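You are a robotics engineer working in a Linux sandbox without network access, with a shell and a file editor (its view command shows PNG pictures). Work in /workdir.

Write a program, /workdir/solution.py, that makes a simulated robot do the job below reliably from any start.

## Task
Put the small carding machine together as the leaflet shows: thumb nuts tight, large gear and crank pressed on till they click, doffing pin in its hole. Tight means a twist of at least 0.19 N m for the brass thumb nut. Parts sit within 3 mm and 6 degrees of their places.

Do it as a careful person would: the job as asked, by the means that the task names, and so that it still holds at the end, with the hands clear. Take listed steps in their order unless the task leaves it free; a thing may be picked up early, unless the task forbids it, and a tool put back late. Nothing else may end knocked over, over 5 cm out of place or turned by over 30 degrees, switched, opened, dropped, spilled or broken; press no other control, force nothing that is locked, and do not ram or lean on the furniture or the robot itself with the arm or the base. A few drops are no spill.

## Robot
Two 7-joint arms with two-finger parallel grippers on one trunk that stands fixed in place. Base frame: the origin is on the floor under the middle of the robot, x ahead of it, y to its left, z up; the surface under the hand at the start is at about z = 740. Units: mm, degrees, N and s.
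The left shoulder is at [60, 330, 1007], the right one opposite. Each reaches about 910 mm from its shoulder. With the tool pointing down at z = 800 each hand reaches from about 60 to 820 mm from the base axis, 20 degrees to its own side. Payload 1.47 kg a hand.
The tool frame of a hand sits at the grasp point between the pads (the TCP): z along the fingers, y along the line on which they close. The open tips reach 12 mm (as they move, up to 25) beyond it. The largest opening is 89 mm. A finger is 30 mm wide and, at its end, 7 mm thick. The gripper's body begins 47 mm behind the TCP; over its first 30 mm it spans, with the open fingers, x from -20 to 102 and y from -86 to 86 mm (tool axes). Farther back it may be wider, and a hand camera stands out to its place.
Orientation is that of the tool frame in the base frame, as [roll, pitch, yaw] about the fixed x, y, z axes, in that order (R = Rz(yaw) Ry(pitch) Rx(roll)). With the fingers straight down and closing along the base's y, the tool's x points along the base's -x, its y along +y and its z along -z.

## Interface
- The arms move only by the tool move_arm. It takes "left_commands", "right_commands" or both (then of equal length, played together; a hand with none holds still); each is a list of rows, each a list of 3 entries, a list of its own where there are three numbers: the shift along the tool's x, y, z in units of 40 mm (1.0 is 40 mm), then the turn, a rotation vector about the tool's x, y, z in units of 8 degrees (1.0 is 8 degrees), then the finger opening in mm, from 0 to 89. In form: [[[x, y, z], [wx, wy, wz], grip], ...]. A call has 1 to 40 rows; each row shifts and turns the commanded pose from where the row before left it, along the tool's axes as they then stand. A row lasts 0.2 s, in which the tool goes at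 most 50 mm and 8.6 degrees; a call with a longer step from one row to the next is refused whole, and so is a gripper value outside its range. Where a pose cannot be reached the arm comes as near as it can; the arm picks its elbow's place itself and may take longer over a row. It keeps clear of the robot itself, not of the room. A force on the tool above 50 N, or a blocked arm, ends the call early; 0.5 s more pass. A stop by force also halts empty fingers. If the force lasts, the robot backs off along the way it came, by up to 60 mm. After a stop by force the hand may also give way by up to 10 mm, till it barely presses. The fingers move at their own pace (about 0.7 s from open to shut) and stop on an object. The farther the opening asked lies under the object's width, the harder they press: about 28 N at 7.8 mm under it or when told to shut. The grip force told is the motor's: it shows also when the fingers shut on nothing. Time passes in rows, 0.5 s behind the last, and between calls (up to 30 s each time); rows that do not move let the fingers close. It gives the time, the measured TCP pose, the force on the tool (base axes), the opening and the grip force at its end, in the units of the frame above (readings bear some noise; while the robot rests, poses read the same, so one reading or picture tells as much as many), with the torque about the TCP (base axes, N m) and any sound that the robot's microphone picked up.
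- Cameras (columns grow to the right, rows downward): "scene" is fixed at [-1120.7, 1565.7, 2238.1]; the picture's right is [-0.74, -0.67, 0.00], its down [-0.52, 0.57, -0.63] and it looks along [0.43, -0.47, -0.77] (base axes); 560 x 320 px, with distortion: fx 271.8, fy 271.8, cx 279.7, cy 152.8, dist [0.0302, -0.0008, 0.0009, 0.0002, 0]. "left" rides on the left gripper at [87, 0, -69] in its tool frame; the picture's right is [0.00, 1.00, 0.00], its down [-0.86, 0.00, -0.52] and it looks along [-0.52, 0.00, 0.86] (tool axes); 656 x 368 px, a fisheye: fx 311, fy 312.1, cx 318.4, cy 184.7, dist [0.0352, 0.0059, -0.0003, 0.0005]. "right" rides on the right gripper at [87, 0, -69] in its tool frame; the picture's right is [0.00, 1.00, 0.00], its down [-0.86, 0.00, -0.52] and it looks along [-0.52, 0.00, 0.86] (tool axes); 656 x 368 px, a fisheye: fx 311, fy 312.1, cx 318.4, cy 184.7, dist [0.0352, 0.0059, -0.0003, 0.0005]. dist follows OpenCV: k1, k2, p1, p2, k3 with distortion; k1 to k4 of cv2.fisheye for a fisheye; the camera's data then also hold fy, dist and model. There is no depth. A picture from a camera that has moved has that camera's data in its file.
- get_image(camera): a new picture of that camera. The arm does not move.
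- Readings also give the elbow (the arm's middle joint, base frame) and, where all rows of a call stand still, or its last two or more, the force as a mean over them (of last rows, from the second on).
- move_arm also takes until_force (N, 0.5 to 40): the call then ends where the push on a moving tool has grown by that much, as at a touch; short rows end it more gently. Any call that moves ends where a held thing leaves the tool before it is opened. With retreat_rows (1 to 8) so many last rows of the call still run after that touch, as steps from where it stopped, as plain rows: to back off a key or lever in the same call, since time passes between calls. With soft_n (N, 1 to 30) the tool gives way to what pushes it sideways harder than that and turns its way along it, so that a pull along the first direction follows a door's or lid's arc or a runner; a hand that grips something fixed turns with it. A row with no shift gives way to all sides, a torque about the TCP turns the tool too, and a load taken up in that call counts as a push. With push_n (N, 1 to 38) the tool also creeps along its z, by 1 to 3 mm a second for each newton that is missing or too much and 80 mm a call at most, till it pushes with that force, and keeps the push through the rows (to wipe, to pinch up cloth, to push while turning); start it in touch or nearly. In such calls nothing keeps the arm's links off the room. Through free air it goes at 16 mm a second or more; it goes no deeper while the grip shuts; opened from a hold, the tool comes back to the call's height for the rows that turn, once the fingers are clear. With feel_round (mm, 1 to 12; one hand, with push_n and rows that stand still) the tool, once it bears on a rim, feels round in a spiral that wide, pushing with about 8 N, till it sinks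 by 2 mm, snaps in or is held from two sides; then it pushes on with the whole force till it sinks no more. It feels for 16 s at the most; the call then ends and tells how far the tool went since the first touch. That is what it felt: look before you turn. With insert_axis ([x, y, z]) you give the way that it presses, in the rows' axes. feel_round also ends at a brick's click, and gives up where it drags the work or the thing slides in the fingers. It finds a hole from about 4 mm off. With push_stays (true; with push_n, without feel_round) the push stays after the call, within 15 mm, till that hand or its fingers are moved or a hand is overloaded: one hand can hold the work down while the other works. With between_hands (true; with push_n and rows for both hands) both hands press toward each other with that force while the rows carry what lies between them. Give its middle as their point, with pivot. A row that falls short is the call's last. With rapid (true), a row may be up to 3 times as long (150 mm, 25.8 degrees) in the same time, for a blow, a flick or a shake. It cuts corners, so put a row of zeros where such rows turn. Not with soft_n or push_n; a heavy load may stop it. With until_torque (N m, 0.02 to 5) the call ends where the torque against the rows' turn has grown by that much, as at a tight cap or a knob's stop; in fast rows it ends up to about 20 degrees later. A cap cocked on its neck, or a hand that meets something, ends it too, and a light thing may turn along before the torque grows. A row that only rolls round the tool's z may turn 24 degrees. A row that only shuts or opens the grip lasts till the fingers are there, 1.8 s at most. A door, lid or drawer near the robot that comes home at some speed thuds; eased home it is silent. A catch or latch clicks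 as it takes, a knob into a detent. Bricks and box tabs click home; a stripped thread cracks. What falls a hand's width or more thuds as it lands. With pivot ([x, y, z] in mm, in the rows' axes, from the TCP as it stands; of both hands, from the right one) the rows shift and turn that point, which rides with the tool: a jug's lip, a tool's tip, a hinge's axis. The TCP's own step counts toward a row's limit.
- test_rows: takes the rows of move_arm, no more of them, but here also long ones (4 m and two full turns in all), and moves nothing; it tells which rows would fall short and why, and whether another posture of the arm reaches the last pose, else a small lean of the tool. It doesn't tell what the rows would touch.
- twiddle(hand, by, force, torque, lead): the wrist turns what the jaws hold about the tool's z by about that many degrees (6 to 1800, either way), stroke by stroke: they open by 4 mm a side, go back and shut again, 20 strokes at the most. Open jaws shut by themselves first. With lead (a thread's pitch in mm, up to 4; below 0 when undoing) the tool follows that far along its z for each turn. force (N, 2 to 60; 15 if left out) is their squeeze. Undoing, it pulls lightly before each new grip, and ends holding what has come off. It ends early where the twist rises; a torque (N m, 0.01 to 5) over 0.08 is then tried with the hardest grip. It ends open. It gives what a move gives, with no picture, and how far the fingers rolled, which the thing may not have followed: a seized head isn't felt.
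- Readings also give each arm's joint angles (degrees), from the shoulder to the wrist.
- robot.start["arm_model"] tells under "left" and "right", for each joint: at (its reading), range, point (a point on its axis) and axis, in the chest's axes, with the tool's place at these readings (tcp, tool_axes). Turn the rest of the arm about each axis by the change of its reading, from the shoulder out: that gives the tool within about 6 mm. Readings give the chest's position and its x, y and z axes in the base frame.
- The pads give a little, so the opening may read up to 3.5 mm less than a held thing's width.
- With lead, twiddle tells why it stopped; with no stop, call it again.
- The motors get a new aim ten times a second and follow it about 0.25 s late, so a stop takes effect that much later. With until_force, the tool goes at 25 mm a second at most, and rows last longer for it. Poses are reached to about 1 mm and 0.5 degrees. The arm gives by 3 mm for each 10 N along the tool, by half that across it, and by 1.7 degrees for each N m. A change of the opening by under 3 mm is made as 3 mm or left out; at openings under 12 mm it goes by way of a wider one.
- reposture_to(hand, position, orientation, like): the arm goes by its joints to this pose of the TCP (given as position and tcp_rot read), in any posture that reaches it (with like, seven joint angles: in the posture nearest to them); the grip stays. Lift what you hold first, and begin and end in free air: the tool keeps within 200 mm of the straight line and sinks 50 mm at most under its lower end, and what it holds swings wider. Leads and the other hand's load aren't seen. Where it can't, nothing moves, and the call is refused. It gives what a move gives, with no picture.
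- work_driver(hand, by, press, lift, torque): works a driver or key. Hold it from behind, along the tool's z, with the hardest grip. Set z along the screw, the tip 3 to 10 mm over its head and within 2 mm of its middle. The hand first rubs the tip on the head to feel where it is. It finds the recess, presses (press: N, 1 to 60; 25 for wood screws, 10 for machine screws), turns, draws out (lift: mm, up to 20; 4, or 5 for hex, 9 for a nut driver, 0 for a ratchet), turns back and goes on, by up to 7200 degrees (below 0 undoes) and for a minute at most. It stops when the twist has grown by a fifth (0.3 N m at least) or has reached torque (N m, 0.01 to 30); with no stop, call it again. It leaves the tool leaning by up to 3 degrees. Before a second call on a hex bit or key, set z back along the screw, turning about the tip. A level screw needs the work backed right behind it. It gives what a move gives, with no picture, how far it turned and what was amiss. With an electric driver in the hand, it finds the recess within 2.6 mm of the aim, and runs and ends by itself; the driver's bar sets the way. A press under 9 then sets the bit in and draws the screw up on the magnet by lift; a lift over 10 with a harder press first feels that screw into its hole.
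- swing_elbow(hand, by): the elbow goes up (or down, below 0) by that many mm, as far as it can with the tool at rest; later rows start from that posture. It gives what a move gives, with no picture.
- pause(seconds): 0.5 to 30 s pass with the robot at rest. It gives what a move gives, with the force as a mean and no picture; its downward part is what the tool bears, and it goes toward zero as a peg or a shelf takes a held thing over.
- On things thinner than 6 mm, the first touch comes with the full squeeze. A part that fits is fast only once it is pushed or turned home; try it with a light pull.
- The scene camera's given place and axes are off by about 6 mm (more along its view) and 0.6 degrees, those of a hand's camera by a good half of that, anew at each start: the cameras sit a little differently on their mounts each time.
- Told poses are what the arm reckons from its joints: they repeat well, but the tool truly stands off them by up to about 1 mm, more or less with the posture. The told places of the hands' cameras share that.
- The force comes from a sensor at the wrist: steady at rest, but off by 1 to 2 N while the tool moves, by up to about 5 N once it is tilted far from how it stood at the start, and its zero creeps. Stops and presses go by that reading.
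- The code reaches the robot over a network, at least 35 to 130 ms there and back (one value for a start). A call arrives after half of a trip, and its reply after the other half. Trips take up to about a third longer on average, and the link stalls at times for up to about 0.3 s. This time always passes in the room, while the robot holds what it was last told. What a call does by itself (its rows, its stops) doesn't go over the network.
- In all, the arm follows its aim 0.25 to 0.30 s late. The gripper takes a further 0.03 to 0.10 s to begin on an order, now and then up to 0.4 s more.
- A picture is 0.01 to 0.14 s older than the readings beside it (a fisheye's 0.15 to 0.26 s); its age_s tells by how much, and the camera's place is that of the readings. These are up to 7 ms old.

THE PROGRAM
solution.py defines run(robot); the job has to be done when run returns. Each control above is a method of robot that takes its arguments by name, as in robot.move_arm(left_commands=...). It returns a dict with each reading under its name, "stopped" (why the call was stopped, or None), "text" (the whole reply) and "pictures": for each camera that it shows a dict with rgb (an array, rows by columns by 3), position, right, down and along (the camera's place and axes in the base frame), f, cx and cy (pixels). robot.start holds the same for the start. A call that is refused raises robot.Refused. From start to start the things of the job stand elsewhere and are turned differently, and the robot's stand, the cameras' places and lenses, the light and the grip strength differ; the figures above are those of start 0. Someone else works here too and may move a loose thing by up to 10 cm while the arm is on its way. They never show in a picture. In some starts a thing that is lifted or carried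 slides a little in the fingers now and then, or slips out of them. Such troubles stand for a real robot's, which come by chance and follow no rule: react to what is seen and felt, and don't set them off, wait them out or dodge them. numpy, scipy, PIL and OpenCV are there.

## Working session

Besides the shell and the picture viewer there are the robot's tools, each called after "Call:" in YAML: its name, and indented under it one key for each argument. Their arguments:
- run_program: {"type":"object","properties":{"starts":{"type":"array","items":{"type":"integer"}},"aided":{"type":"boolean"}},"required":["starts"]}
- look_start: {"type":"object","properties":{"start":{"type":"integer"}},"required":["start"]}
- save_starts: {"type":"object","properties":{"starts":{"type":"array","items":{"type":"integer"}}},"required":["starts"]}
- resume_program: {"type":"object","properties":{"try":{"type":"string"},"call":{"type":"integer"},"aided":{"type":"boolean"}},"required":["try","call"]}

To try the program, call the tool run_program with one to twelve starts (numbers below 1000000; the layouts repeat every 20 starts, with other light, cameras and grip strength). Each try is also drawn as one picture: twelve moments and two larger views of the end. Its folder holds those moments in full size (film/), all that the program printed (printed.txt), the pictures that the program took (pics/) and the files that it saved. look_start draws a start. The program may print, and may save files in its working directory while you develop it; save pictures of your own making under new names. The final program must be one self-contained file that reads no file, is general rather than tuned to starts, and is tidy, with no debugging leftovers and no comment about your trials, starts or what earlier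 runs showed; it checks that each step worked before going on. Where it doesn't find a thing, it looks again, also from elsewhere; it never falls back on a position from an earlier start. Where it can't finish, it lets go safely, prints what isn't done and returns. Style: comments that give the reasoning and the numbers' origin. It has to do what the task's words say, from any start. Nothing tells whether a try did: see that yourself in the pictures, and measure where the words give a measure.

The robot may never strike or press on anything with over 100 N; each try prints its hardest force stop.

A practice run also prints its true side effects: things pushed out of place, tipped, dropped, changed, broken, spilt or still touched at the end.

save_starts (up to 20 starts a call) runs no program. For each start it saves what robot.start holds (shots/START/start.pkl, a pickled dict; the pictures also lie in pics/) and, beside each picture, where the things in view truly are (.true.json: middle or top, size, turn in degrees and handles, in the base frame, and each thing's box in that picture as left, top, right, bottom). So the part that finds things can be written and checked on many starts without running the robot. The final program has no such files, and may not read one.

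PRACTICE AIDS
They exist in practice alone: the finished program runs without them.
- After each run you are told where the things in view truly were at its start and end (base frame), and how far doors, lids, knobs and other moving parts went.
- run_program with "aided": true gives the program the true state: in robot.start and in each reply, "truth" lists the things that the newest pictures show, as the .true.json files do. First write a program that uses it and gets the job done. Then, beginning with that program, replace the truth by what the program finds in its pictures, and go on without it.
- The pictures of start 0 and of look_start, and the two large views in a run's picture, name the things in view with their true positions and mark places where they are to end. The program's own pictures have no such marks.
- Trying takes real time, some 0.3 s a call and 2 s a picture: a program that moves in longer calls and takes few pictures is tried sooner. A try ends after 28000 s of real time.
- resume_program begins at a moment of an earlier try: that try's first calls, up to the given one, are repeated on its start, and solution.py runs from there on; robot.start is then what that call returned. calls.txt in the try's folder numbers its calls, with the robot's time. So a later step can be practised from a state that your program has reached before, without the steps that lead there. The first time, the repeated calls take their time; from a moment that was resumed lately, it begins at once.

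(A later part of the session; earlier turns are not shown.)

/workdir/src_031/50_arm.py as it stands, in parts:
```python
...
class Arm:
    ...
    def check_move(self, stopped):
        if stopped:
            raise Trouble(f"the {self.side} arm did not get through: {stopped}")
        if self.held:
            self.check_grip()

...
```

Call:
run_program:
  starts: [304,312,316,303,300,302,307,311,314,318,319,306]
  aided: true

```text
start 304: the program ran to its end; ended at 3239 s after 1737 calls; force stops 0; side effects: none; picture: runs/031_start304/film.png
truly, at the start (base frame, mm): carder frame middle [533.0, -184.0, 792.0], turned 7.0 degrees; bronze bearing block middle [528.0, 218.0, 757.0], turned -169.0 degrees; bronze bearing block middle [497.0, 103.0, 757.0], turned -31.0 degrees; bronze bearing block middle [476.0, 197.0, 757.0], turned -86.0 degrees; bronze bearing block middle [477.0, 154.0, 757.0], turned -180.0 degrees; white feed pan middle [675.0, 134.0, 767.0], turned -86.0 degrees; small toothed roller middle [643.0, -434.0, 767.0], turned -94.0 degrees; large toothed drum middle [626.0, -558.0, 800.0], turned -94.0 degrees; dark cap rail middle [584.0, 304.0, 759.0], turned 4.0 degrees; black brush post middle [553.0, 162.0, 795.0], turned -86.0 degrees; dark cap rail middle [605.0, 271.0, 759.0], turned -177.0 degrees; black brush post middle [556.0, 126.0, 795.0], turned -86.0 degrees; small orange gear middle [490.0, -572.0, 755.0], turned -94.0 degrees; small packing brush middle [647.0, 218.0, 760.0], turned -86.0 degrees; red doffing pin middle [560.0, 89.0, 805.0], turned -86.0 degrees; brass thumb nut middle [399.0, 296.0, 755.0], turned 45.0 degrees
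truly, at the end (base frame, mm): carder frame middle [520.0, -64.0, 792.0], turned -3.0 degrees; bronze bearing block middle [506.0, -1.0, 813.0], turned 177.0 degrees; bronze bearing block middle [577.0, -129.0, 813.0], turned -4.0 degrees; bronze bearing block middle [498.0, -123.0, 813.0], turned 177.0 degrees; white feed pan middle [423.0, -58.0, 811.0], turned -4.0 degrees; small toothed roller middle [501.0, -70.0, 818.0], turned -4.0 degrees; large toothed drum middle [580.0, -82.0, 818.0], turned -4.0 degrees; dark cap rail middle [537.0, -126.0, 830.0], turned -4.0 degrees; black brush post middle [553.0, 162.0, 795.0], turned -86.0 degrees; dark cap rail middle [544.0, -1.0, 841.0], turned 178.0 degrees; black brush post middle [555.0, 127.0, 795.0], turned -88.0 degrees; small orange gear middle [490.0, -573.0, 755.0], turned -94.0 degrees; small packing brush middle [647.0, 218.0, 760.0], turned -86.0 degrees; red doffing pin middle [561.0, 87.0, 805.0], turned -87.0 degrees; brass thumb nut middle [399.0, 296.0, 755.0], turned 45.0 degrees; brass thumb nut middle [420.0, 241.0, 755.0], turned -86.0 degrees
#1737 STOPPED at step 9 the fingers did not close on the rail

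start 312: the program ran to its end; ended at 3377 s after 1664 calls; force stops 0; side effects: none; picture: runs/031_start312/film.png
truly, at the start (base frame, mm): carder frame middle [576.0, -98.0, 792.0], turned 18.0 degrees; bronze bearing block middle [552.0, 220.0, 757.0], turned -90.0 degrees; bronze bearing block middle [510.0, 130.0, 757.0], turned 162.0 degrees; bronze bearing block middle [497.0, 220.0, 757.0], turned -90.0 degrees; bronze bearing block middle [452.0, 115.0, 757.0], turned -90.0 degrees; white feed pan middle [691.0, 144.0, 767.0], turned -90.0 degrees; small toothed roller middle [667.0, -398.0, 767.0], turned -91.0 degrees; large toothed drum middle [658.0, -523.0, 800.0], turned -91.0 degrees; dark cap rail middle [612.0, 319.0, 759.0], turned 0.0 degrees; black brush post middle [572.0, 180.0, 795.0], turned -90.0 degrees; dark cap rail middle [612.0, 275.0, 759.0], turned 0.0 degrees; black brush post middle [572.0, 144.0, 795.0], turned -90.0 degrees; small orange gear middle [523.0, -546.0, 755.0], turned -91.0 degrees; small packing brush middle [669.0, 229.0, 760.0], turned -90.0 degrees; red doffing pin middle [574.0, 106.0, 805.0], turned -90.0 degrees; brass thumb nut middle [432.0, 359.0, 752.0], turned 164.0 degrees
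truly, at the end (base frame, mm): carder frame middle [557.0, -10.0, 792.0], turned -2.0 degrees; bronze bearing block middle [536.0, -71.0, 813.0], turned -2.0 degrees; bronze bearing block middle [540.0, 52.0, 813.0], turned 178.0 degrees; bronze bearing block middle [616.0, -73.0, 813.0], turned -1.0 degrees; white feed pan middle [459.0, -8.0, 811.0], turned -1.0 degrees; small toothed roller middle [538.0, -17.0, 818.0], turned -2.0 degrees; large toothed drum middle [617.0, -26.0, 818.0], turned -1.0 degrees; dark cap rail middle [580.0, 50.0, 830.0], turned -2.0 degrees; black brush post middle [620.0, 49.0, 861.0], turned 102.0 degrees; dark cap rail middle [577.0, -72.0, 830.0], turned -2.0 degrees; black brush post middle [616.0, -74.0, 861.0], turned -103.0 degrees; small orange gear middle [616.0, -95.0, 818.0], turned 0.0 degrees; small packing brush middle [618.0, -12.0, 887.0], turned 178.0 degrees; red doffing pin middle [416.0, 54.0, 828.0], turned 95.0 degrees; brass thumb nut middle [460.0, 54.0, 845.0], turned 33.0 degrees; brass thumb nut middle [457.0, -68.0, 845.0], turned -156.0 degrees
#1659 done 21

start 316: the program ran to its end; ended at 4446 s after 2220 calls; force stops 0; side effects: none; picture: runs/031_start316/film.png
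truly, at the start (base frame, mm): carder frame middle [590.0, -104.0, 792.0], turned -120.0 degrees; bronze bearing block middle [565.0, 235.0, 757.0], turned -89.0 degrees; bronze bearing block middle [528.0, 150.0, 757.0], turned 84.0 degrees; bronze bearing block middle [510.0, 234.0, 757.0], turned -89.0 degrees; bronze bearing block middle [467.0, 128.0, 757.0], turned -89.0 degrees; white feed pan middle [705.0, 161.0, 767.0], turned -89.0 degrees; small toothed roller middle [685.0, -390.0, 767.0], turned -85.0 degrees; large toothed drum middle [688.0, -515.0, 800.0], turned -85.0 degrees; dark cap rail middle [624.0, 334.0, 759.0], turned 1.0 degrees; black brush post middle [586.0, 195.0, 795.0], turned -89.0 degrees; dark cap rail middle [625.0, 290.0, 759.0], turned 1.0 degrees; black brush post middle [586.0, 159.0, 795.0], turned -89.0 degrees; small orange gear middle [543.0, -517.0, 755.0], turned -114.0 degrees; small packing brush middle [682.0, 245.0, 760.0], turned -89.0 degrees; red doffing pin middle [589.0, 121.0, 805.0], turned -89.0 degrees; brass thumb nut middle [462.0, 344.0, 755.0], turned 96.0 degrees
truly, at the end (base frame, mm): carder frame middle [551.0, -16.0, 792.0], turned -2.0 degrees; white feed pan middle [453.0, -14.0, 811.0], turned -2.0 degrees; small toothed roller middle [531.0, -23.0, 818.0], turned 178.0 degrees; large toothed drum middle [610.0, -33.0, 818.0], turned -2.0 degrees; dark cap rail middle [574.0, 44.0, 830.0], turned -2.0 degrees; black brush post middle [613.0, 42.0, 861.0], turned 35.0 degrees; dark cap rail middle [568.0, -78.0, 830.0], turned 178.0 degrees; black brush post middle [608.0, -79.0, 861.0], turned -13.0 degrees; small orange gear middle [608.0, -102.0, 818.0], turned 178.0 degrees; small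 packing brush middle [611.0, -19.0, 887.0], turned 178.0 degrees; red doffing pin middle [410.0, 49.0, 828.0], turned -87.0 degrees; brass thumb nut middle [450.0, -74.0, 845.0], turned 86.0 degrees; brass thumb nut middle [689.0, -82.0, 845.0], turned 45.0 degrees; brass thumb nut middle [454.0, 48.0, 845.0], turned -64.0 degrees; brass thumb nut middle [692.0, 40.0, 845.0], turned -102.0 degrees; large orange gear middle [528.0, -105.0, 818.0], turned -2.0 degrees
#2214 done 21

start 303: the program ran to its end; ended at 6049 s after 2954 calls; force stops 0; side effects: none; picture: runs/031_start303/film.png
truly, at the start (base frame, mm): carder frame middle [434.0, 1.0, 792.0], turned -162.0 degrees; bronze bearing block middle [402.0, 320.0, 757.0], turned -90.0 degrees; bronze bearing block middle [382.0, 272.0, 757.0], turned 23.0 degrees; bronze bearing block middle [347.0, 320.0, 757.0], turned -90.0 degrees; bronze bearing block middle [302.0, 215.0, 757.0], turned -90.0 degrees; white feed pan middle [541.0, 244.0, 767.0], turned -90.0 degrees; small toothed roller middle [521.0, -218.0, 767.0], turned -93.0 degrees; large toothed drum middle [507.0, -342.0, 800.0], turned -93.0 degrees; dark cap rail middle [533.0, 455.0, 746.0], turned 0.0 degrees; black brush post middle [422.0, 280.0, 795.0], turned -90.0 degrees; dark cap rail middle [528.0, 386.0, 758.0], turned 7.0 degrees; black brush post middle [422.0, 244.0, 795.0], turned -90.0 degrees; small orange gear middle [371.0, -360.0, 755.0], turned -93.0 degrees; small packing brush middle [519.0, 329.0, 760.0], turned -90.0 degrees; red doffing pin middle [424.0, 206.0, 805.0], turned -90.0 degrees; brass thumb nut middle [278.0, 416.0, 755.0], turned -107.0 degrees
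truly, at the end (base frame, mm): carder frame middle [440.0, 70.0, 792.0], turned 6.0 degrees; bronze bearing block middle [415.0, 129.0, 813.0], turned 6.0 degrees; bronze bearing block middle [426.0, 8.0, 813.0], turned -174.0 degrees; bronze bearing block middle [493.0, 137.0, 813.0], turned 6.0 degrees; white feed pan middle [342.0, 59.0, 811.0], turned 6.0 degrees; small toothed roller middle [421.0, 61.0, 818.0], turned 5.0 degrees; large toothed drum middle [500.0, 62.0, 818.0], turned 5.0 degrees; dark cap rail middle [455.0, 132.0, 830.0], turned 6.0 degrees; black brush post middle [483.0, 164.0, 775.0], turned 117.0 degrees; dark cap rail middle [466.0, 12.0, 830.0], turned 6.0 degrees; black brush post middle [506.0, 15.0, 861.0], turned -84.0 degrees; small orange gear middle [507.0, -7.0, 818.0], turned 5.0 degrees; small packing brush middle [629.0, 102.0, 774.0], turned -12.0 degrees; red doffing pin middle [226.0, 82.0, 53.0], turned -65.0 degrees; brass thumb nut middle [335.0, 121.0, 845.0], turned 119.0 degrees; brass thumb nut middle [347.0, -1.0, 845.0], turned 76.0 degrees
#1640 SKIPPED step 18 the left arm finds no place to look from
#2430 SKIPPED step 19 the brush is gone
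#2949 SKIPPED step 20 no pin was found
#2949 done 21

start 300: the program ran to its end; ended at 4032 s after 2019 calls; force stops 0; side effects: none; picture: runs/031_start300/film.png
truly, at the start (base frame, mm): carder frame middle [530.0, -68.0, 792.0], turned -17.0 degrees; bronze bearing block middle [461.0, 321.0, 757.0], turned -90.0 degrees; bronze bearing block middle [416.0, 260.0, 757.0], turned -90.0 degrees; bronze bearing block middle [406.0, 320.0, 757.0], turned -90.0 degrees; bronze bearing block middle [362.0, 215.0, 757.0], turned -90.0 degrees; white feed pan middle [601.0, 245.0, 767.0], turned -90.0 degrees; small toothed roller middle [541.0, -279.0, 767.0], turned -80.0 degrees; large toothed drum middle [555.0, -404.0, 800.0], turned -80.0 degrees; dark cap rail middle [521.0, 420.0, 759.0], turned 0.0 degrees; black brush post middle [481.0, 281.0, 795.0], turned -90.0 degrees; dark cap rail middle [521.0, 376.0, 759.0], turned 0.0 degrees; black brush post middle [482.0, 245.0, 795.0], turned -90.0 degrees; small orange gear middle [431.0, -433.0, 755.0], turned 179.0 degrees; small packing brush middle [578.0, 330.0, 760.0], turned -90.0 degrees; red doffing pin middle [483.0, 207.0, 805.0], turned -90.0 degrees; brass thumb nut middle [353.0, 417.0, 755.0], turned -90.0 degrees
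truly, at the end (base frame, mm): carder frame middle [491.0, 69.0, 792.0], turned 1.0 degrees; bronze bearing block middle [552.0, 9.0, 813.0], turned -179.0 degrees; bronze bearing block middle [472.0, 130.0, 813.0], turned 1.0 degrees; bronze bearing block middle [473.0, 8.0, 813.0], turned 1.0 degrees; white feed pan middle [393.0, 67.0, 811.0], turned 1.0 degrees; small toothed roller middle [472.0, 62.0, 818.0], turned 0.0 degrees; large toothed drum middle [552.0, 56.0, 818.0], turned 1.0 degrees; dark cap rail middle [513.0, 8.0, 830.0], turned 1.0 degrees; black brush post middle [551.0, 131.0, 861.0], turned -89.0 degrees; dark cap rail middle [511.0, 130.0, 830.0], turned -179.0 degrees; black brush post middle [552.0, 9.0, 861.0], turned -74.0 degrees; small orange gear middle [552.0, -13.0, 818.0], turned -179.0 degrees; small packing brush middle [544.0, 195.0, 772.0], turned 51.0 degrees; red doffing pin middle [311.0, 30.0, 747.0], turned 159.0 degrees; brass thumb nut middle [393.0, 7.0, 845.0], turned -18.0 degrees; brass thumb nut middle [630.0, 132.0, 845.0], turned 6.0 degrees
#1878 SKIPPED step 19 no way was found to grip the brush
#2014 done 21

start 302: the program ran to its end; ended at 3007 s after 1461 calls; force stops 0; side effects: none; picture: runs/031_start302/film.png
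truly, at the start (base frame, mm): carder frame middle [554.0, 4.0, 792.0], turned -34.0 degrees; bronze bearing block middle [499.0, 344.0, 757.0], turned -88.0 degrees; bronze bearing block middle [474.0, 243.0, 757.0], turned 3.0 degrees; bronze bearing block middle [444.0, 342.0, 757.0], turned -88.0 degrees; bronze bearing block middle [403.0, 235.0, 757.0], turned -88.0 degrees; white feed pan middle [640.0, 273.0, 767.0], turned -88.0 degrees; small toothed roller middle [606.0, -252.0, 767.0], turned -83.0 degrees; large toothed drum middle [613.0, -377.0, 800.0], turned -83.0 degrees; dark cap rail middle [555.0, 445.0, 759.0], turned 2.0 degrees; black brush post middle [520.0, 305.0, 795.0], turned -88.0 degrees; dark cap rail middle [557.0, 401.0, 759.0], turned 2.0 degrees; black brush post middle [522.0, 269.0, 795.0], turned -88.0 degrees; small orange gear middle [482.0, -404.0, 755.0], turned -123.0 degrees; small packing brush middle [615.0, 357.0, 760.0], turned -88.0 degrees; red doffing pin middle [525.0, 231.0, 805.0], turned -88.0 degrees; brass thumb nut middle [387.0, 437.0, 755.0], turned -88.0 degrees
truly, at the end (base frame, mm): carder frame middle [523.0, 99.0, 792.0], turned 0.0 degrees; bronze bearing block middle [582.0, 38.0, 813.0], turned 180.0 degrees; bronze bearing block middle [503.0, 38.0, 813.0], turned 0.0 degrees; bronze bearing block middle [504.0, 160.0, 813.0], turned -180.0 degrees; white feed pan middle [425.0, 98.0, 811.0], turned 0.0 degrees; small toothed roller middle [503.0, 92.0, 818.0], turned 0.0 degrees; large toothed drum middle [582.0, 85.0, 818.0], turned 0.0 degrees; dark cap rail middle [542.0, 38.0, 830.0], turned 0.0 degrees; black brush post middle [583.0, 161.0, 861.0], turned 14.0 degrees; dark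 cap rail middle [543.0, 160.0, 830.0], turned 0.0 degrees; black brush post middle [582.0, 38.0, 861.0], turned 108.0 degrees; small orange gear middle [582.0, 16.0, 818.0], turned -1.0 degrees; small packing brush middle [583.0, 99.0, 887.0], turned -180.0 degrees; red doffing pin middle [380.0, 159.0, 828.0], turned 107.0 degrees; brass thumb nut middle [423.0, 160.0, 845.0], turned 52.0 degrees; brass thumb nut middle [663.0, 39.0, 845.0], turned 31.0 degrees
#1456 done 21

start 307: the program ran to its end; ended at 2309 s after 1318 calls; force stops 0; side effects: none; picture: runs/031_start307/film.png
truly, at the start (base frame, mm): carder frame middle [482.0, 30.0, 792.0], turned -27.0 degrees; bronze bearing block middle [446.0, 354.0, 757.0], turned -90.0 degrees; bronze bearing block middle [400.0, 294.0, 757.0], turned -90.0 degrees; bronze bearing block middle [389.0, 366.0, 757.0], turned 52.0 degrees; bronze bearing block middle [418.0, 243.0, 757.0], turned 1.0 degrees; white feed pan middle [584.0, 278.0, 767.0], turned -90.0 degrees; small toothed roller middle [539.0, -302.0, 767.0], turned -92.0 degrees; large toothed drum middle [526.0, -427.0, 800.0], turned -92.0 degrees; dark cap rail middle [506.0, 453.0, 759.0], turned 0.0 degrees; black brush post middle [466.0, 314.0, 795.0], turned -90.0 degrees; dark cap rail middle [506.0, 409.0, 759.0], turned 0.0 degrees; black brush post middle [465.0, 278.0, 795.0], turned -90.0 degrees; small orange gear middle [401.0, -413.0, 755.0], turned 178.0 degrees; small packing brush middle [563.0, 363.0, 760.0], turned -90.0 degrees; red doffing pin middle [467.0, 240.0, 805.0], turned -90.0 degrees; brass thumb nut middle [338.0, 451.0, 755.0], turned -90.0 degrees
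truly, at the end (base frame, mm): carder frame middle [502.0, 80.0, 792.0], turned -3.0 degrees; bronze bearing block middle [559.0, 17.0, 813.0], turned 177.0 degrees; bronze bearing block middle [486.0, 143.0, 813.0], turned -3.0 degrees; bronze bearing block middle [565.0, 139.0, 813.0], turned -3.0 degrees; bronze bearing block middle [481.0, 20.0, 813.0], turned -3.0 degrees; white feed pan middle [404.0, 85.0, 811.0], turned -3.0 degrees; small toothed roller middle [483.0, 74.0, 818.0], turned -3.0 degrees; large toothed drum middle [561.0, 63.0, 818.0], turned -3.0 degrees; dark cap rail middle [520.0, 19.0, 830.0], turned -3.0 degrees; black brush post middle [466.0, 314.0, 795.0], turned -90.0 degrees; dark cap rail middle [481.0, 88.0, 849.0], turned 7.0 degrees; black brush post middle [465.0, 278.0, 795.0], turned -90.0 degrees; small orange gear middle [401.0, -413.0, 755.0], turned 178.0 degrees; small packing brush middle [563.0, 363.0, 760.0], turned -90.0 degrees; red doffing pin middle [467.0, 240.0, 805.0], turned -90.0 degrees; brass thumb nut middle [338.0, 451.0, 755.0], turned -90.0 degrees
#1318 STOPPED at step 9 the rail is gone

start 311: the program ran to its end; ended at 468 s after 287 calls; force stops 0; side effects: none; picture: runs/031_start311/film.png
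truly, at the start (base frame, mm): carder frame middle [483.0, 39.0, 792.0], turned -45.0 degrees; bronze bearing block middle [452.0, 370.0, 757.0], turned -90.0 degrees; bronze bearing block middle [342.0, 321.0, 757.0], turned 76.0 degrees; bronze bearing block middle [395.0, 352.0, 757.0], turned -123.0 degrees; bronze bearing block middle [352.0, 265.0, 757.0], turned -90.0 degrees; white feed pan middle [591.0, 294.0, 767.0], turned -90.0 degrees; small toothed roller middle [545.0, -212.0, 767.0], turned -90.0 degrees; large toothed drum middle [536.0, -337.0, 800.0], turned -90.0 degrees; dark cap rail middle [503.0, 500.0, 758.0], turned -8.0 degrees; black brush post middle [472.0, 330.0, 795.0], turned -90.0 degrees; dark cap rail middle [512.0, 425.0, 759.0], turned 0.0 degrees; black brush post middle [472.0, 294.0, 795.0], turned -90.0 degrees; small orange gear middle [397.0, -382.0, 755.0], turned 82.0 degrees; small packing brush middle [569.0, 379.0, 760.0], turned -90.0 degrees; red doffing pin middle [474.0, 256.0, 805.0], turned -90.0 degrees; brass thumb nut middle [344.0, 467.0, 755.0], turned -90.0 degrees
truly, at the end (base frame, mm): carder frame middle [484.0, 50.0, 792.0], turned 0.0 degrees; bronze bearing block middle [544.0, -10.0, 813.0], turned -180.0 degrees; bronze bearing block middle [412.0, 301.0, 757.0], turned 66.0 degrees; bronze bearing block middle [544.0, 112.0, 813.0], turned 180.0 degrees; bronze bearing block middle [465.0, -11.0, 813.0], turned -1.0 degrees; white feed pan middle [591.0, 294.0, 767.0], turned -90.0 degrees; small toothed roller middle [545.0, -212.0, 767.0], turned -90.0 degrees; large toothed drum middle [536.0, -337.0, 800.0], turned -90.0 degrees; dark cap rail middle [503.0, 500.0, 758.0], turned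 -8.0 degrees; black brush post middle [472.0, 330.0, 795.0], turned -90.0 degrees; dark cap rail middle [512.0, 425.0, 759.0], turned 0.0 degrees; black brush post middle [472.0, 294.0, 795.0], turned -90.0 degrees; small orange gear middle [397.0, -382.0, 755.0], turned 82.0 degrees; small packing brush middle [569.0, 379.0, 760.0], turned -90.0 degrees; red doffing pin middle [474.0, 256.0, 805.0], turned -90.0 degrees; brass thumb nut middle [344.0, 467.0, 755.0], turned -90.0 degrees
#287 CRASH olution.py", line 1939, in refit
    found *= possible(found[0], others)
TypeError: can't

start 314: the program ran to its end; ended at 3602 s after 1674 calls; force stops 0; side effects: none; picture: runs/031_start314/film.png
truly, at the start (base frame, mm): carder frame middle [495.0, -57.0, 792.0], turned -19.0 degrees; bronze bearing block middle [342.0, 422.0, 757.0], turned 12.0 degrees; bronze bearing block middle [424.0, 263.0, 757.0], turned -9.0 degrees; bronze bearing block middle [397.0, 320.0, 757.0], turned -90.0 degrees; bronze bearing block middle [362.0, 261.0, 757.0], turned -139.0 degrees; white feed pan middle [591.0, 244.0, 767.0], turned -90.0 degrees; small toothed roller middle [558.0, -286.0, 767.0], turned -81.0 degrees; large toothed drum middle [570.0, -411.0, 800.0], turned -81.0 degrees; dark cap rail middle [512.0, 419.0, 759.0], turned 0.0 degrees; black brush post middle [472.0, 280.0, 795.0], turned -90.0 degrees; dark cap rail middle [512.0, 375.0, 759.0], turned 0.0 degrees; black brush post middle [472.0, 244.0, 795.0], turned -90.0 degrees; small orange gear middle [425.0, -420.0, 755.0], turned -37.0 degrees; small packing brush middle [569.0, 329.0, 760.0], turned -90.0 degrees; red doffing pin middle [474.0, 206.0, 805.0],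 turned -90.0 degrees; brass thumb nut middle [301.0, 270.0, 751.0], turned -64.0 degrees
truly, at the end (base frame, mm): carder frame middle [483.0, 61.0, 792.0], turned 0.0 degrees; bronze bearing block middle [464.0, 122.0, 813.0], turned 0.0 degrees; bronze bearing block middle [543.0, 123.0, 813.0], turned -180.0 degrees; bronze bearing block middle [464.0, 0.0, 813.0], turned -180.0 degrees; white feed pan middle [386.0, 59.0, 811.0], turned 0.0 degrees; small toothed roller middle [464.0, 54.0, 818.0], turned 0.0 degrees; large toothed drum middle [543.0, 47.0, 818.0], turned 0.0 degrees; dark cap rail middle [504.0, 122.0, 830.0], turned 0.0 degrees; black brush post middle [543.0, 122.0, 861.0], turned 79.0 degrees; dark cap rail middle [505.0, 0.0, 830.0], turned 0.0 degrees; black brush post middle [544.0, 0.0, 861.0], turned -90.0 degrees; small orange gear middle [543.0, -22.0, 818.0], turned -179.0 degrees; small packing brush middle [544.0, 61.0, 887.0], turned -180.0 degrees; red doffing pin middle [339.0, 122.0, 828.0], turned -97.0 degrees; brass thumb nut middle [384.0, 121.0, 845.0], turned 72.0 degrees; brass thumb nut middle [623.0, 123.0, 845.0], turned -62.0 degrees
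#1669 done 21

start 318: the program ran to its end; ended at 1646 s after 968 calls; force stops 0; side effects: mini drum on the floor; picture: runs/031_start318/film.png
truly, at the start (base frame, mm): carder frame middle [504.0, -118.0, 792.0], turned 140.0 degrees; bronze bearing block middle [460.0, 234.0, 757.0], turned -8.0 degrees; bronze bearing block middle [415.0, 165.0, 757.0], turned -89.0 degrees; bronze bearing block middle [404.0, 225.0, 757.0], turned -89.0 degrees; bronze bearing block middle [361.0, 119.0, 757.0], turned -89.0 degrees; white feed pan middle [599.0, 153.0, 767.0], turned -89.0 degrees; small toothed roller middle [550.0, -379.0, 767.0], turned -85.0 degrees; large toothed drum middle [552.0, -504.0, 800.0], turned -85.0 degrees; dark cap rail middle [516.0, 327.0, 759.0], turned 1.0 degrees; black brush post middle [479.0, 187.0, 795.0], turned -89.0 degrees; dark cap rail middle [517.0, 283.0, 759.0], turned 1.0 degrees; black brush post middle [480.0, 151.0, 795.0], turned -89.0 degrees; small orange gear middle [420.0, -539.0, 755.0], turned -85.0 degrees; small packing brush middle [575.0, 238.0, 760.0], turned -89.0 degrees; red doffing pin middle [483.0, 113.0, 805.0], turned -89.0 degrees; brass thumb nut middle [348.0, 321.0, 755.0], turned -89.0 degrees
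truly, at the end (base frame, mm): carder frame middle [479.0, -16.0, 792.0], turned -1.0 degrees; bronze bearing block middle [459.0, -77.0, 813.0], turned -1.0 degrees; bronze bearing block middle [461.0, 45.0, 813.0], turned 0.0 degrees; bronze bearing block middle [540.0, 44.0, 813.0], turned 0.0 degrees; bronze bearing block middle [538.0, -77.0, 813.0], turned -180.0 degrees; white feed pan middle [381.0, -15.0, 811.0], turned -1.0 degrees; small toothed roller middle [548.0, -379.0, 767.0], turned -86.0 degrees; large toothed drum middle [305.0, -243.0, 54.0], turned 137.0 degrees; dark cap rail middle [516.0, 327.0, 759.0], turned 1.0 degrees; black brush post middle [479.0, 187.0, 795.0], turned -89.0 degrees; dark cap rail middle [517.0, 283.0, 759.0], turned 1.0 degrees; black brush post middle [480.0, 151.0, 795.0], turned -93.0 degrees; small orange gear middle [420.0, -539.0, 755.0], turned -85.0 degrees; small packing brush middle [575.0, 238.0, 760.0], turned -89.0 degrees; red doffing pin middle [483.0, 113.0, 805.0], turned -89.0 degrees; brass thumb nut middle [348.0, 321.0, 755.0], turned -89.0 degrees
#968 STOPPED at step 6 no drum was found

start 319: the program ran to its end; ended at 3161 s after 1596 calls; force stops 0; side effects: none; picture: runs/031_start319/film.png
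truly, at the start (base frame, mm): carder frame middle [461.0, 130.0, 792.0], turned -161.0 degrees; bronze bearing block middle [391.0, 441.0, 757.0], turned -84.0 degrees; bronze bearing block middle [352.0, 377.0, 757.0], turned -84.0 degrees; bronze bearing block middle [336.0, 436.0, 757.0], turned -84.0 degrees; bronze bearing block middle [302.0, 327.0, 757.0], turned -84.0 degrees; white feed pan middle [537.0, 379.0, 767.0], turned -84.0 degrees; small toothed roller middle [530.0, -186.0, 767.0], turned -101.0 degrees; large toothed drum middle [499.0, -307.0, 800.0], turned -101.0 degrees; dark cap rail middle [441.0, 546.0, 759.0], turned 6.0 degrees; black brush post middle [415.0, 404.0, 795.0], turned -84.0 degrees; dark cap rail middle [445.0, 502.0, 759.0], turned 6.0 degrees; black brush post middle [418.0, 368.0, 795.0], turned -84.0 degrees; small orange gear middle [362.0, -307.0, 755.0], turned -101.0 degrees; small packing brush middle [506.0, 462.0, 760.0], turned -84.0 degrees; red doffing pin middle [424.0, 330.0, 805.0], turned -84.0 degrees; brass thumb nut middle [382.0, 336.0, 755.0], turned 13.0 degrees
truly, at the end (base frame, mm): carder frame middle [461.0, 133.0, 792.0], turned 5.0 degrees; bronze bearing block middle [437.0, 192.0, 813.0], turned -175.0 degrees; bronze bearing block middle [516.0, 199.0, 813.0], turned -175.0 degrees; bronze bearing block middle [447.0, 70.0, 813.0], turned -175.0 degrees; white feed pan middle [363.0, 123.0, 811.0], turned 5.0 degrees; small toothed roller middle [442.0, 124.0, 818.0], turned -175.0 degrees; large toothed drum middle [522.0, 124.0, 818.0], turned 5.0 degrees; dark cap rail middle [476.0, 196.0, 830.0], turned 5.0 degrees; black brush post middle [526.0, 77.0, 861.0], turned 101.0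 degrees; dark cap rail middle [486.0, 74.0, 830.0], turned 5.0 degrees; black brush post middle [516.0, 199.0, 861.0], turned -69.0 degrees; small orange gear middle [528.0, 55.0, 818.0], turned 5.0 degrees; small packing brush middle [521.0, 139.0, 887.0], turned -175.0 degrees; red doffing pin middle [313.0, 181.0, 828.0], turned 162.0 degrees; brass thumb nut middle [606.0, 84.0, 845.0], turned -16.0 degrees; brass thumb nut middle [368.0, 63.0, 845.0], turned -80.0 degrees
#1591 done 21

start 306: the program ran to its end; ended at 1902 s after 1013 calls; force stops 0; side effects: mini rail1 is still touched; picture: runs/031_start306/film.png
truly, at the start (base frame, mm): carder frame middle [495.0, -63.0, 792.0], turned -179.0 degrees; bronze bearing block middle [453.0, 284.0, 757.0], turned -91.0 degrees; bronze bearing block middle [434.0, 201.0, 757.0], turned 78.0 degrees; bronze bearing block middle [402.0, 258.0, 757.0], turned -50.0 degrees; bronze bearing block middle [351.0, 181.0, 757.0], turned -91.0 degrees; white feed pan middle [590.0, 205.0, 767.0], turned -91.0 degrees; small toothed roller middle [582.0, -335.0, 767.0], turned -107.0 degrees; large toothed drum middle [538.0, -452.0, 800.0], turned -107.0 degrees; dark cap rail middle [584.0, 376.0, 758.0], turned 179.0 degrees; black brush post middle [472.0, 244.0, 795.0], turned -91.0 degrees; dark cap rail middle [514.0, 338.0, 759.0], turned -1.0 degrees; black brush post middle [471.0, 208.0, 795.0], turned -91.0 degrees; small orange gear middle [384.0, -450.0, 755.0], turned 89.0 degrees; small packing brush middle [570.0, 290.0, 760.0], turned -91.0 degrees; red doffing pin middle [472.0, 170.0, 805.0], turned -91.0 degrees; brass thumb nut middle [347.0, 383.0, 755.0], turned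 -91.0 degrees
truly, at the end (base frame, mm): carder frame middle [474.0, 16.0, 792.0], turned 3.0 degrees; bronze bearing block middle [537.0, -42.0, 813.0], turned -177.0 degrees; bronze bearing block middle [452.0, 77.0, 813.0], turned 3.0 degrees; bronze bearing block middle [458.0, -46.0, 813.0], turned -177.0 degrees; bronze bearing block middle [531.0, 80.0, 813.0], turned -177.0 degrees; white feed pan middle [376.0, 13.0, 811.0], turned 2.0 degrees; small toothed roller middle [456.0, 7.0, 818.0], turned -177.0 degrees; large toothed drum middle [535.0, 4.0, 818.0], turned 3.0 degrees; dark cap rail middle [496.0, -44.0, 830.0], turned 3.0 degrees; black brush post middle [472.0, 247.0, 795.0], turned -90.0 degrees; dark cap rail middle [505.0, 118.0, 780.0], turned 2.0 degrees; black brush post middle [472.0, 211.0, 795.0], turned -90.0 degrees; small orange gear middle [384.0, -450.0, 755.0], turned 89.0 degrees; small packing brush middle [570.0, 293.0, 760.0], turned -91.0 degrees; red doffing pin middle [476.0, 178.0, 805.0], turned -96.0 degrees; brass thumb nut middle [346.0, 385.0, 755.0], turned -91.0 degrees
#1013 STOPPED at step 9 no way for the left arm
```

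```bash
cd /workdir; for r in runs/031_*; do echo "== $r"; grep -n '^!!' $r/log.txt | sed 's/Trying again,as //; s/<[^>]*> in frame//; s/!! //; /dropped/d; s/ did not get through//; s/; the commanded.*//' | cut -c1-110 | awk '{k=$0; sub(/^[0-9]*:/,"",k); if(k!=p) printf "%s | ", $0; p=k}'; echo; done; grep -n "def possible" -A12 src/35*
```

```text
== runs/031_start300
247:DROP block  [60.05,60.45,156.97] | 791:DROP rail  [27.22,272.22,165.66] | 988:DROP nut  [-133.33,182.93,105.43] | 1084:DROP nut  [139.44,-60.72,168.43] | 1434:DROP small gear  [-26.29,-403.43,53.02] | 1655:DROP crank  [-56.64,-368.36,91.34] | 1806:DROP post  [59.3,-61.44,156.17] | 1943:DROP brush  [75.08,130.26,211.27] | 1986:the brush is gone. | 2107:no way was found to grip the brush. | 2127:DRAG brush <[723.2,-42.0,750.0] hx-0.8 z[0.988,-0.026,-0.155]> right <[725.2,-111.1,784.7] hx-15.9 z[-0.0 | 2158:no way was found to grip the brush. | 2212:the brush is not where it was. | 2240:no way was found to grip the brush. | 2260:SKIPPED step 19 no way was found to grip the brush | 2300:DROP pin  [-142.98,61.37,187.5] | 2438:done 21 | 
== runs/031_start302
705:DROP nut  [-99.58,-61.03,139.92] | 799:DROP nut  [-135.96,196.94,169.5] | 1066:DROP small gear  [44.07,-196.72,70.31] | 1355:DROP crank  [60.74,-160.64,53.99] | 1588:DROP post  [50.86,91.59,186.09] | 1763:done 21 | 
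== runs/031_start303
342:DROP block  [-25.13,100.0,179.75] | 437:DROP pan  [-96.94,-0.05,191.36] | 820:DROP nut  [-92.37,-14.65,139.98] | 871:DROP nut  [-106.59,16.93,139.67] | 1250:DROP small gear  [-56.05,-342.55,84.63] | 1477:DROP crank  [59.28,-160.33,74.28] | 1714:DROP post  [57.13,72.79,156.4] | 1744:no way was found to grip the post. | 1817:the post is gone. | 1941:the left arm finds no place to look from. | 1973:SKIPPED step 18 the left arm finds no place to look from | 2005:DROP brush  [60.03,0.03,180.61] | 2063:the brush is gone. | 2186:DRAG brush <[658.3,-42.6,763.1] hx-10.8 z[0.967,-0.199,-0.158]> right <[654.4,-61.1,795.2] hx-54.1 z[0.27 | 2220:the brush is gone. | 2363:DRAG brush <[745.4,197.2,817.1] hx11.4 z[0.178,-0.96,-0.214]> left <[745.5,169.1,912.3] hx65.9 z[0.312,-0 | 2401:no way was found to grip the brush. | 2425:DRAG brush <[737.7,123.8,821.4] hx-101.6 z[0.98,-0.199,0.003]> left <[745.4,142.3,919.7] hx-71.2 z[0.568, | 2456:DRAG brush <[739.0,118.8,814.0] hx-107.4 z[0.961,-0.199,0.19]> left <[742.0,140.8,914.0] hx52.4 z[0.408,- | 2508:no way was found to grip the brush. | 2560:the brush is gone. | 2829:DRAG brush <[705.2,171.5,756.6] hx-34.8 z[0.973,-0.203,-0.105]> left <[700.8,156.3,791.1] hx-107.3 z[0.43 | 2868:SKIPPED step 19 the brush is gone | 2902:DROP pin  [-143.85,61.02,183.16] | 3028:no pin was found. | 3457:SKIPPED step 20 no pin was found | 3460:done 21 | 
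== runs/031_start304
181:the block is not where it was. | 214:DROP block  [30.4,67.89,179.84] | 260:DROP block  [59.92,-61.28,121.13] | 453:the left arm: stopped in row 3 (left hand): the held thing left the tool | 718:the left arm: stopped (left hand): the held thing left the tool | 838:DROP drum  [136.38,-487.13,192.65] | 968:DROP roller  [-19.53,-7.31,168.57] | 1148:DROP rail  [19.88,60.88,137.25] | 1304:the rail is gone. | 1424:no rail was found. | 1718:the fingers did not close on the rail. | 1786:the rail is not where it was. | 1855:the rail is gone. | 2010:the fingers did not close on the rail. | 2081:STOPPED at step 9 the fingers did not close on the rail | 
== runs/031_start306
423:DROP pan  [-32.6,37.83,192.23] | 464:the pan is stuck. | 688:DROP roller  [-19.25,-7.27,133.39] | 805:DROP rail  [26.64,-16.9,195.71] | 849:DROP rail  [113.89,315.47,197.02] | 1075:no way for the left arm. | 1232:STOPPED at step 9 no way for the left arm | 
== runs/031_start307
387:DROP pan  [-96.18,0.14,131.02] | 653:DROP rail  [20.39,-60.72,184.94] | 876:the rail is gone. | 1295:no rail was found. | 1451:the rail is gone. | 1603:STOPPED at step 9 the rail is gone | 
== runs/031_start311
339:the block is not where it was. | 384:CRASH olution.py",line 1939,in refit | 
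== runs/031_start312
192:DROP block  [23.07,88.86,180.61] | 354:DROP block  [-48.5,127.09,120.19] | 922:DROP rail  [29.12,180.69,165.67] | 1237:DROP nut  [-42.71,-168.63,125.52] | 1478:the right arm: stopped (right hand): the held thing left the tool | 1627:DROP crank  [59.74,-160.02,73.93] | 1984:done 21 | 
== runs/031_start314
291:DROP block  [-19.33,-60.89,119.88] | 430:DROP pan  [90.83,172.47,190.72] | 801:DROP nut  [-121.95,147.47,139.65] | 902:DROP nut  [79.42,104.36,167.68] | 1246:DROP small gear  [-29.39,-395.46,51.49] | 1393:DROP large gear  [-19.77,-131.85,78.2] | 1545:DROP crank  [60.03,-160.68,83.85] | 1775:DROP post  [37.87,124.21,186.26] | 1898:DROP brush  [83.29,224.14,211.02] | 2018:done 21 | 
== runs/031_start316
247:DROP block  [-9.14,186.87,179.77] | 288:the block has left the fingers. | 374:the fingers met something on their way to the block. | 651:the drum has shifted in the fingers. | 778:DROP roller  [50.6,-158.3,188.71] | 904:DROP rail  [63.23,316.52,196.97] | 1094:the rail did not go in. | 1289:DROP nut  [82.11,98.3,170.31] | 1588:DROP small gear  [45.77,-225.69,98.4] | 1814:DROP crank  [59.93,-160.56,84.11] | 2004:DROP post  [59.74,-61.24,204.31] | 2078:DROP post  [33.22,106.26,216.73] | 2137:the right arm: stopped (right hand): the held thing left the tool | 2472:DROP pin  [17.64,128.05,228.15] | 2503:DRAG pin <[569.5,98.9,741.4] hx86.4 z[0.99,-0.061,0.125]> left <[641.5,89.6,784.8] hx-61.8 z[0.162,-0.301 | 2529:DRAG pin <[587.6,91.2,744.5] hx88.4 z[0.999,-0.028,0.035]> left <[651.1,83.9,782.0] hx81.2 z[0.311,-0.352 | 2559:DRAG pin <[620.3,86.9,742.8] hx87.2 z[0.997,-0.049,0.059]> left <[685.3,78.1,782.0] hx81.1 z[0.311,-0.352 | 2686:done 21 | 
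== runs/031_start318
189:DROP block  [-67.0,216.67,180.36] | 438:DROP pan  [37.14,90.54,190.9] | 571:DROP drum  [75.71,-131.24,193.74] | 721:no drum was found. | 1205:STOPPED at step 6 no drum was found | 
== runs/031_start319
395:DROP block  [-89.43,256.73,150.12] | 662:DROP roller  [-19.66,-7.09,180.17] | 832:DROP rail  [17.52,239.38,165.75] | 1090:DROP nut  [139.63,-60.49,159.07] | 1125:DRAG nut <[634.4,127.7,758.3] hx-167.1 z[0.0,0.0,-1.0]> left <[634.4,127.7,782.5] hx-85.1 z[-0.0,0.0,-1.0 | 1333:DROP small gear  [-17.52,-255.45,61.41] | 1691:DROP post  [59.95,60.59,156.53] | 1827:DROP pin  [-143.2,60.86,187.86] | 1917:done 21 | 
116:def possible(thing, others):
117-    """Whether a thing can be where it seems: not in the air (chocks, which have no shapes here, hold
118-    a part less than 9 mm up), a post or pin not upright without a hole, and in no other thing, but for
119-    loose ones so small that it would have pushed them aside."""
120-    holders = [other for other in others if other.shape in (RACK, RAIL)]
121-    if thing.shape in (POST, PIN) and abs(thing.T[2, 2]) > 0.98 and clearance(thing.shape, thing.T, holders) > 2:
122-        return False
123-    height = min(apply(thing.T, thing.shape.skin)[:, 2].min() - TABLE, clearance(thing.shape, thing.T, others))
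124-    return height < 9 and not any(overlaps(thing, other) for other in others
125-                                  if other.seat is not None or other.shape.radius > 0.5 * thing.shape.radius)
126-
127-
128-def search(kind, count, pictures, low, high, others, known=()):
```

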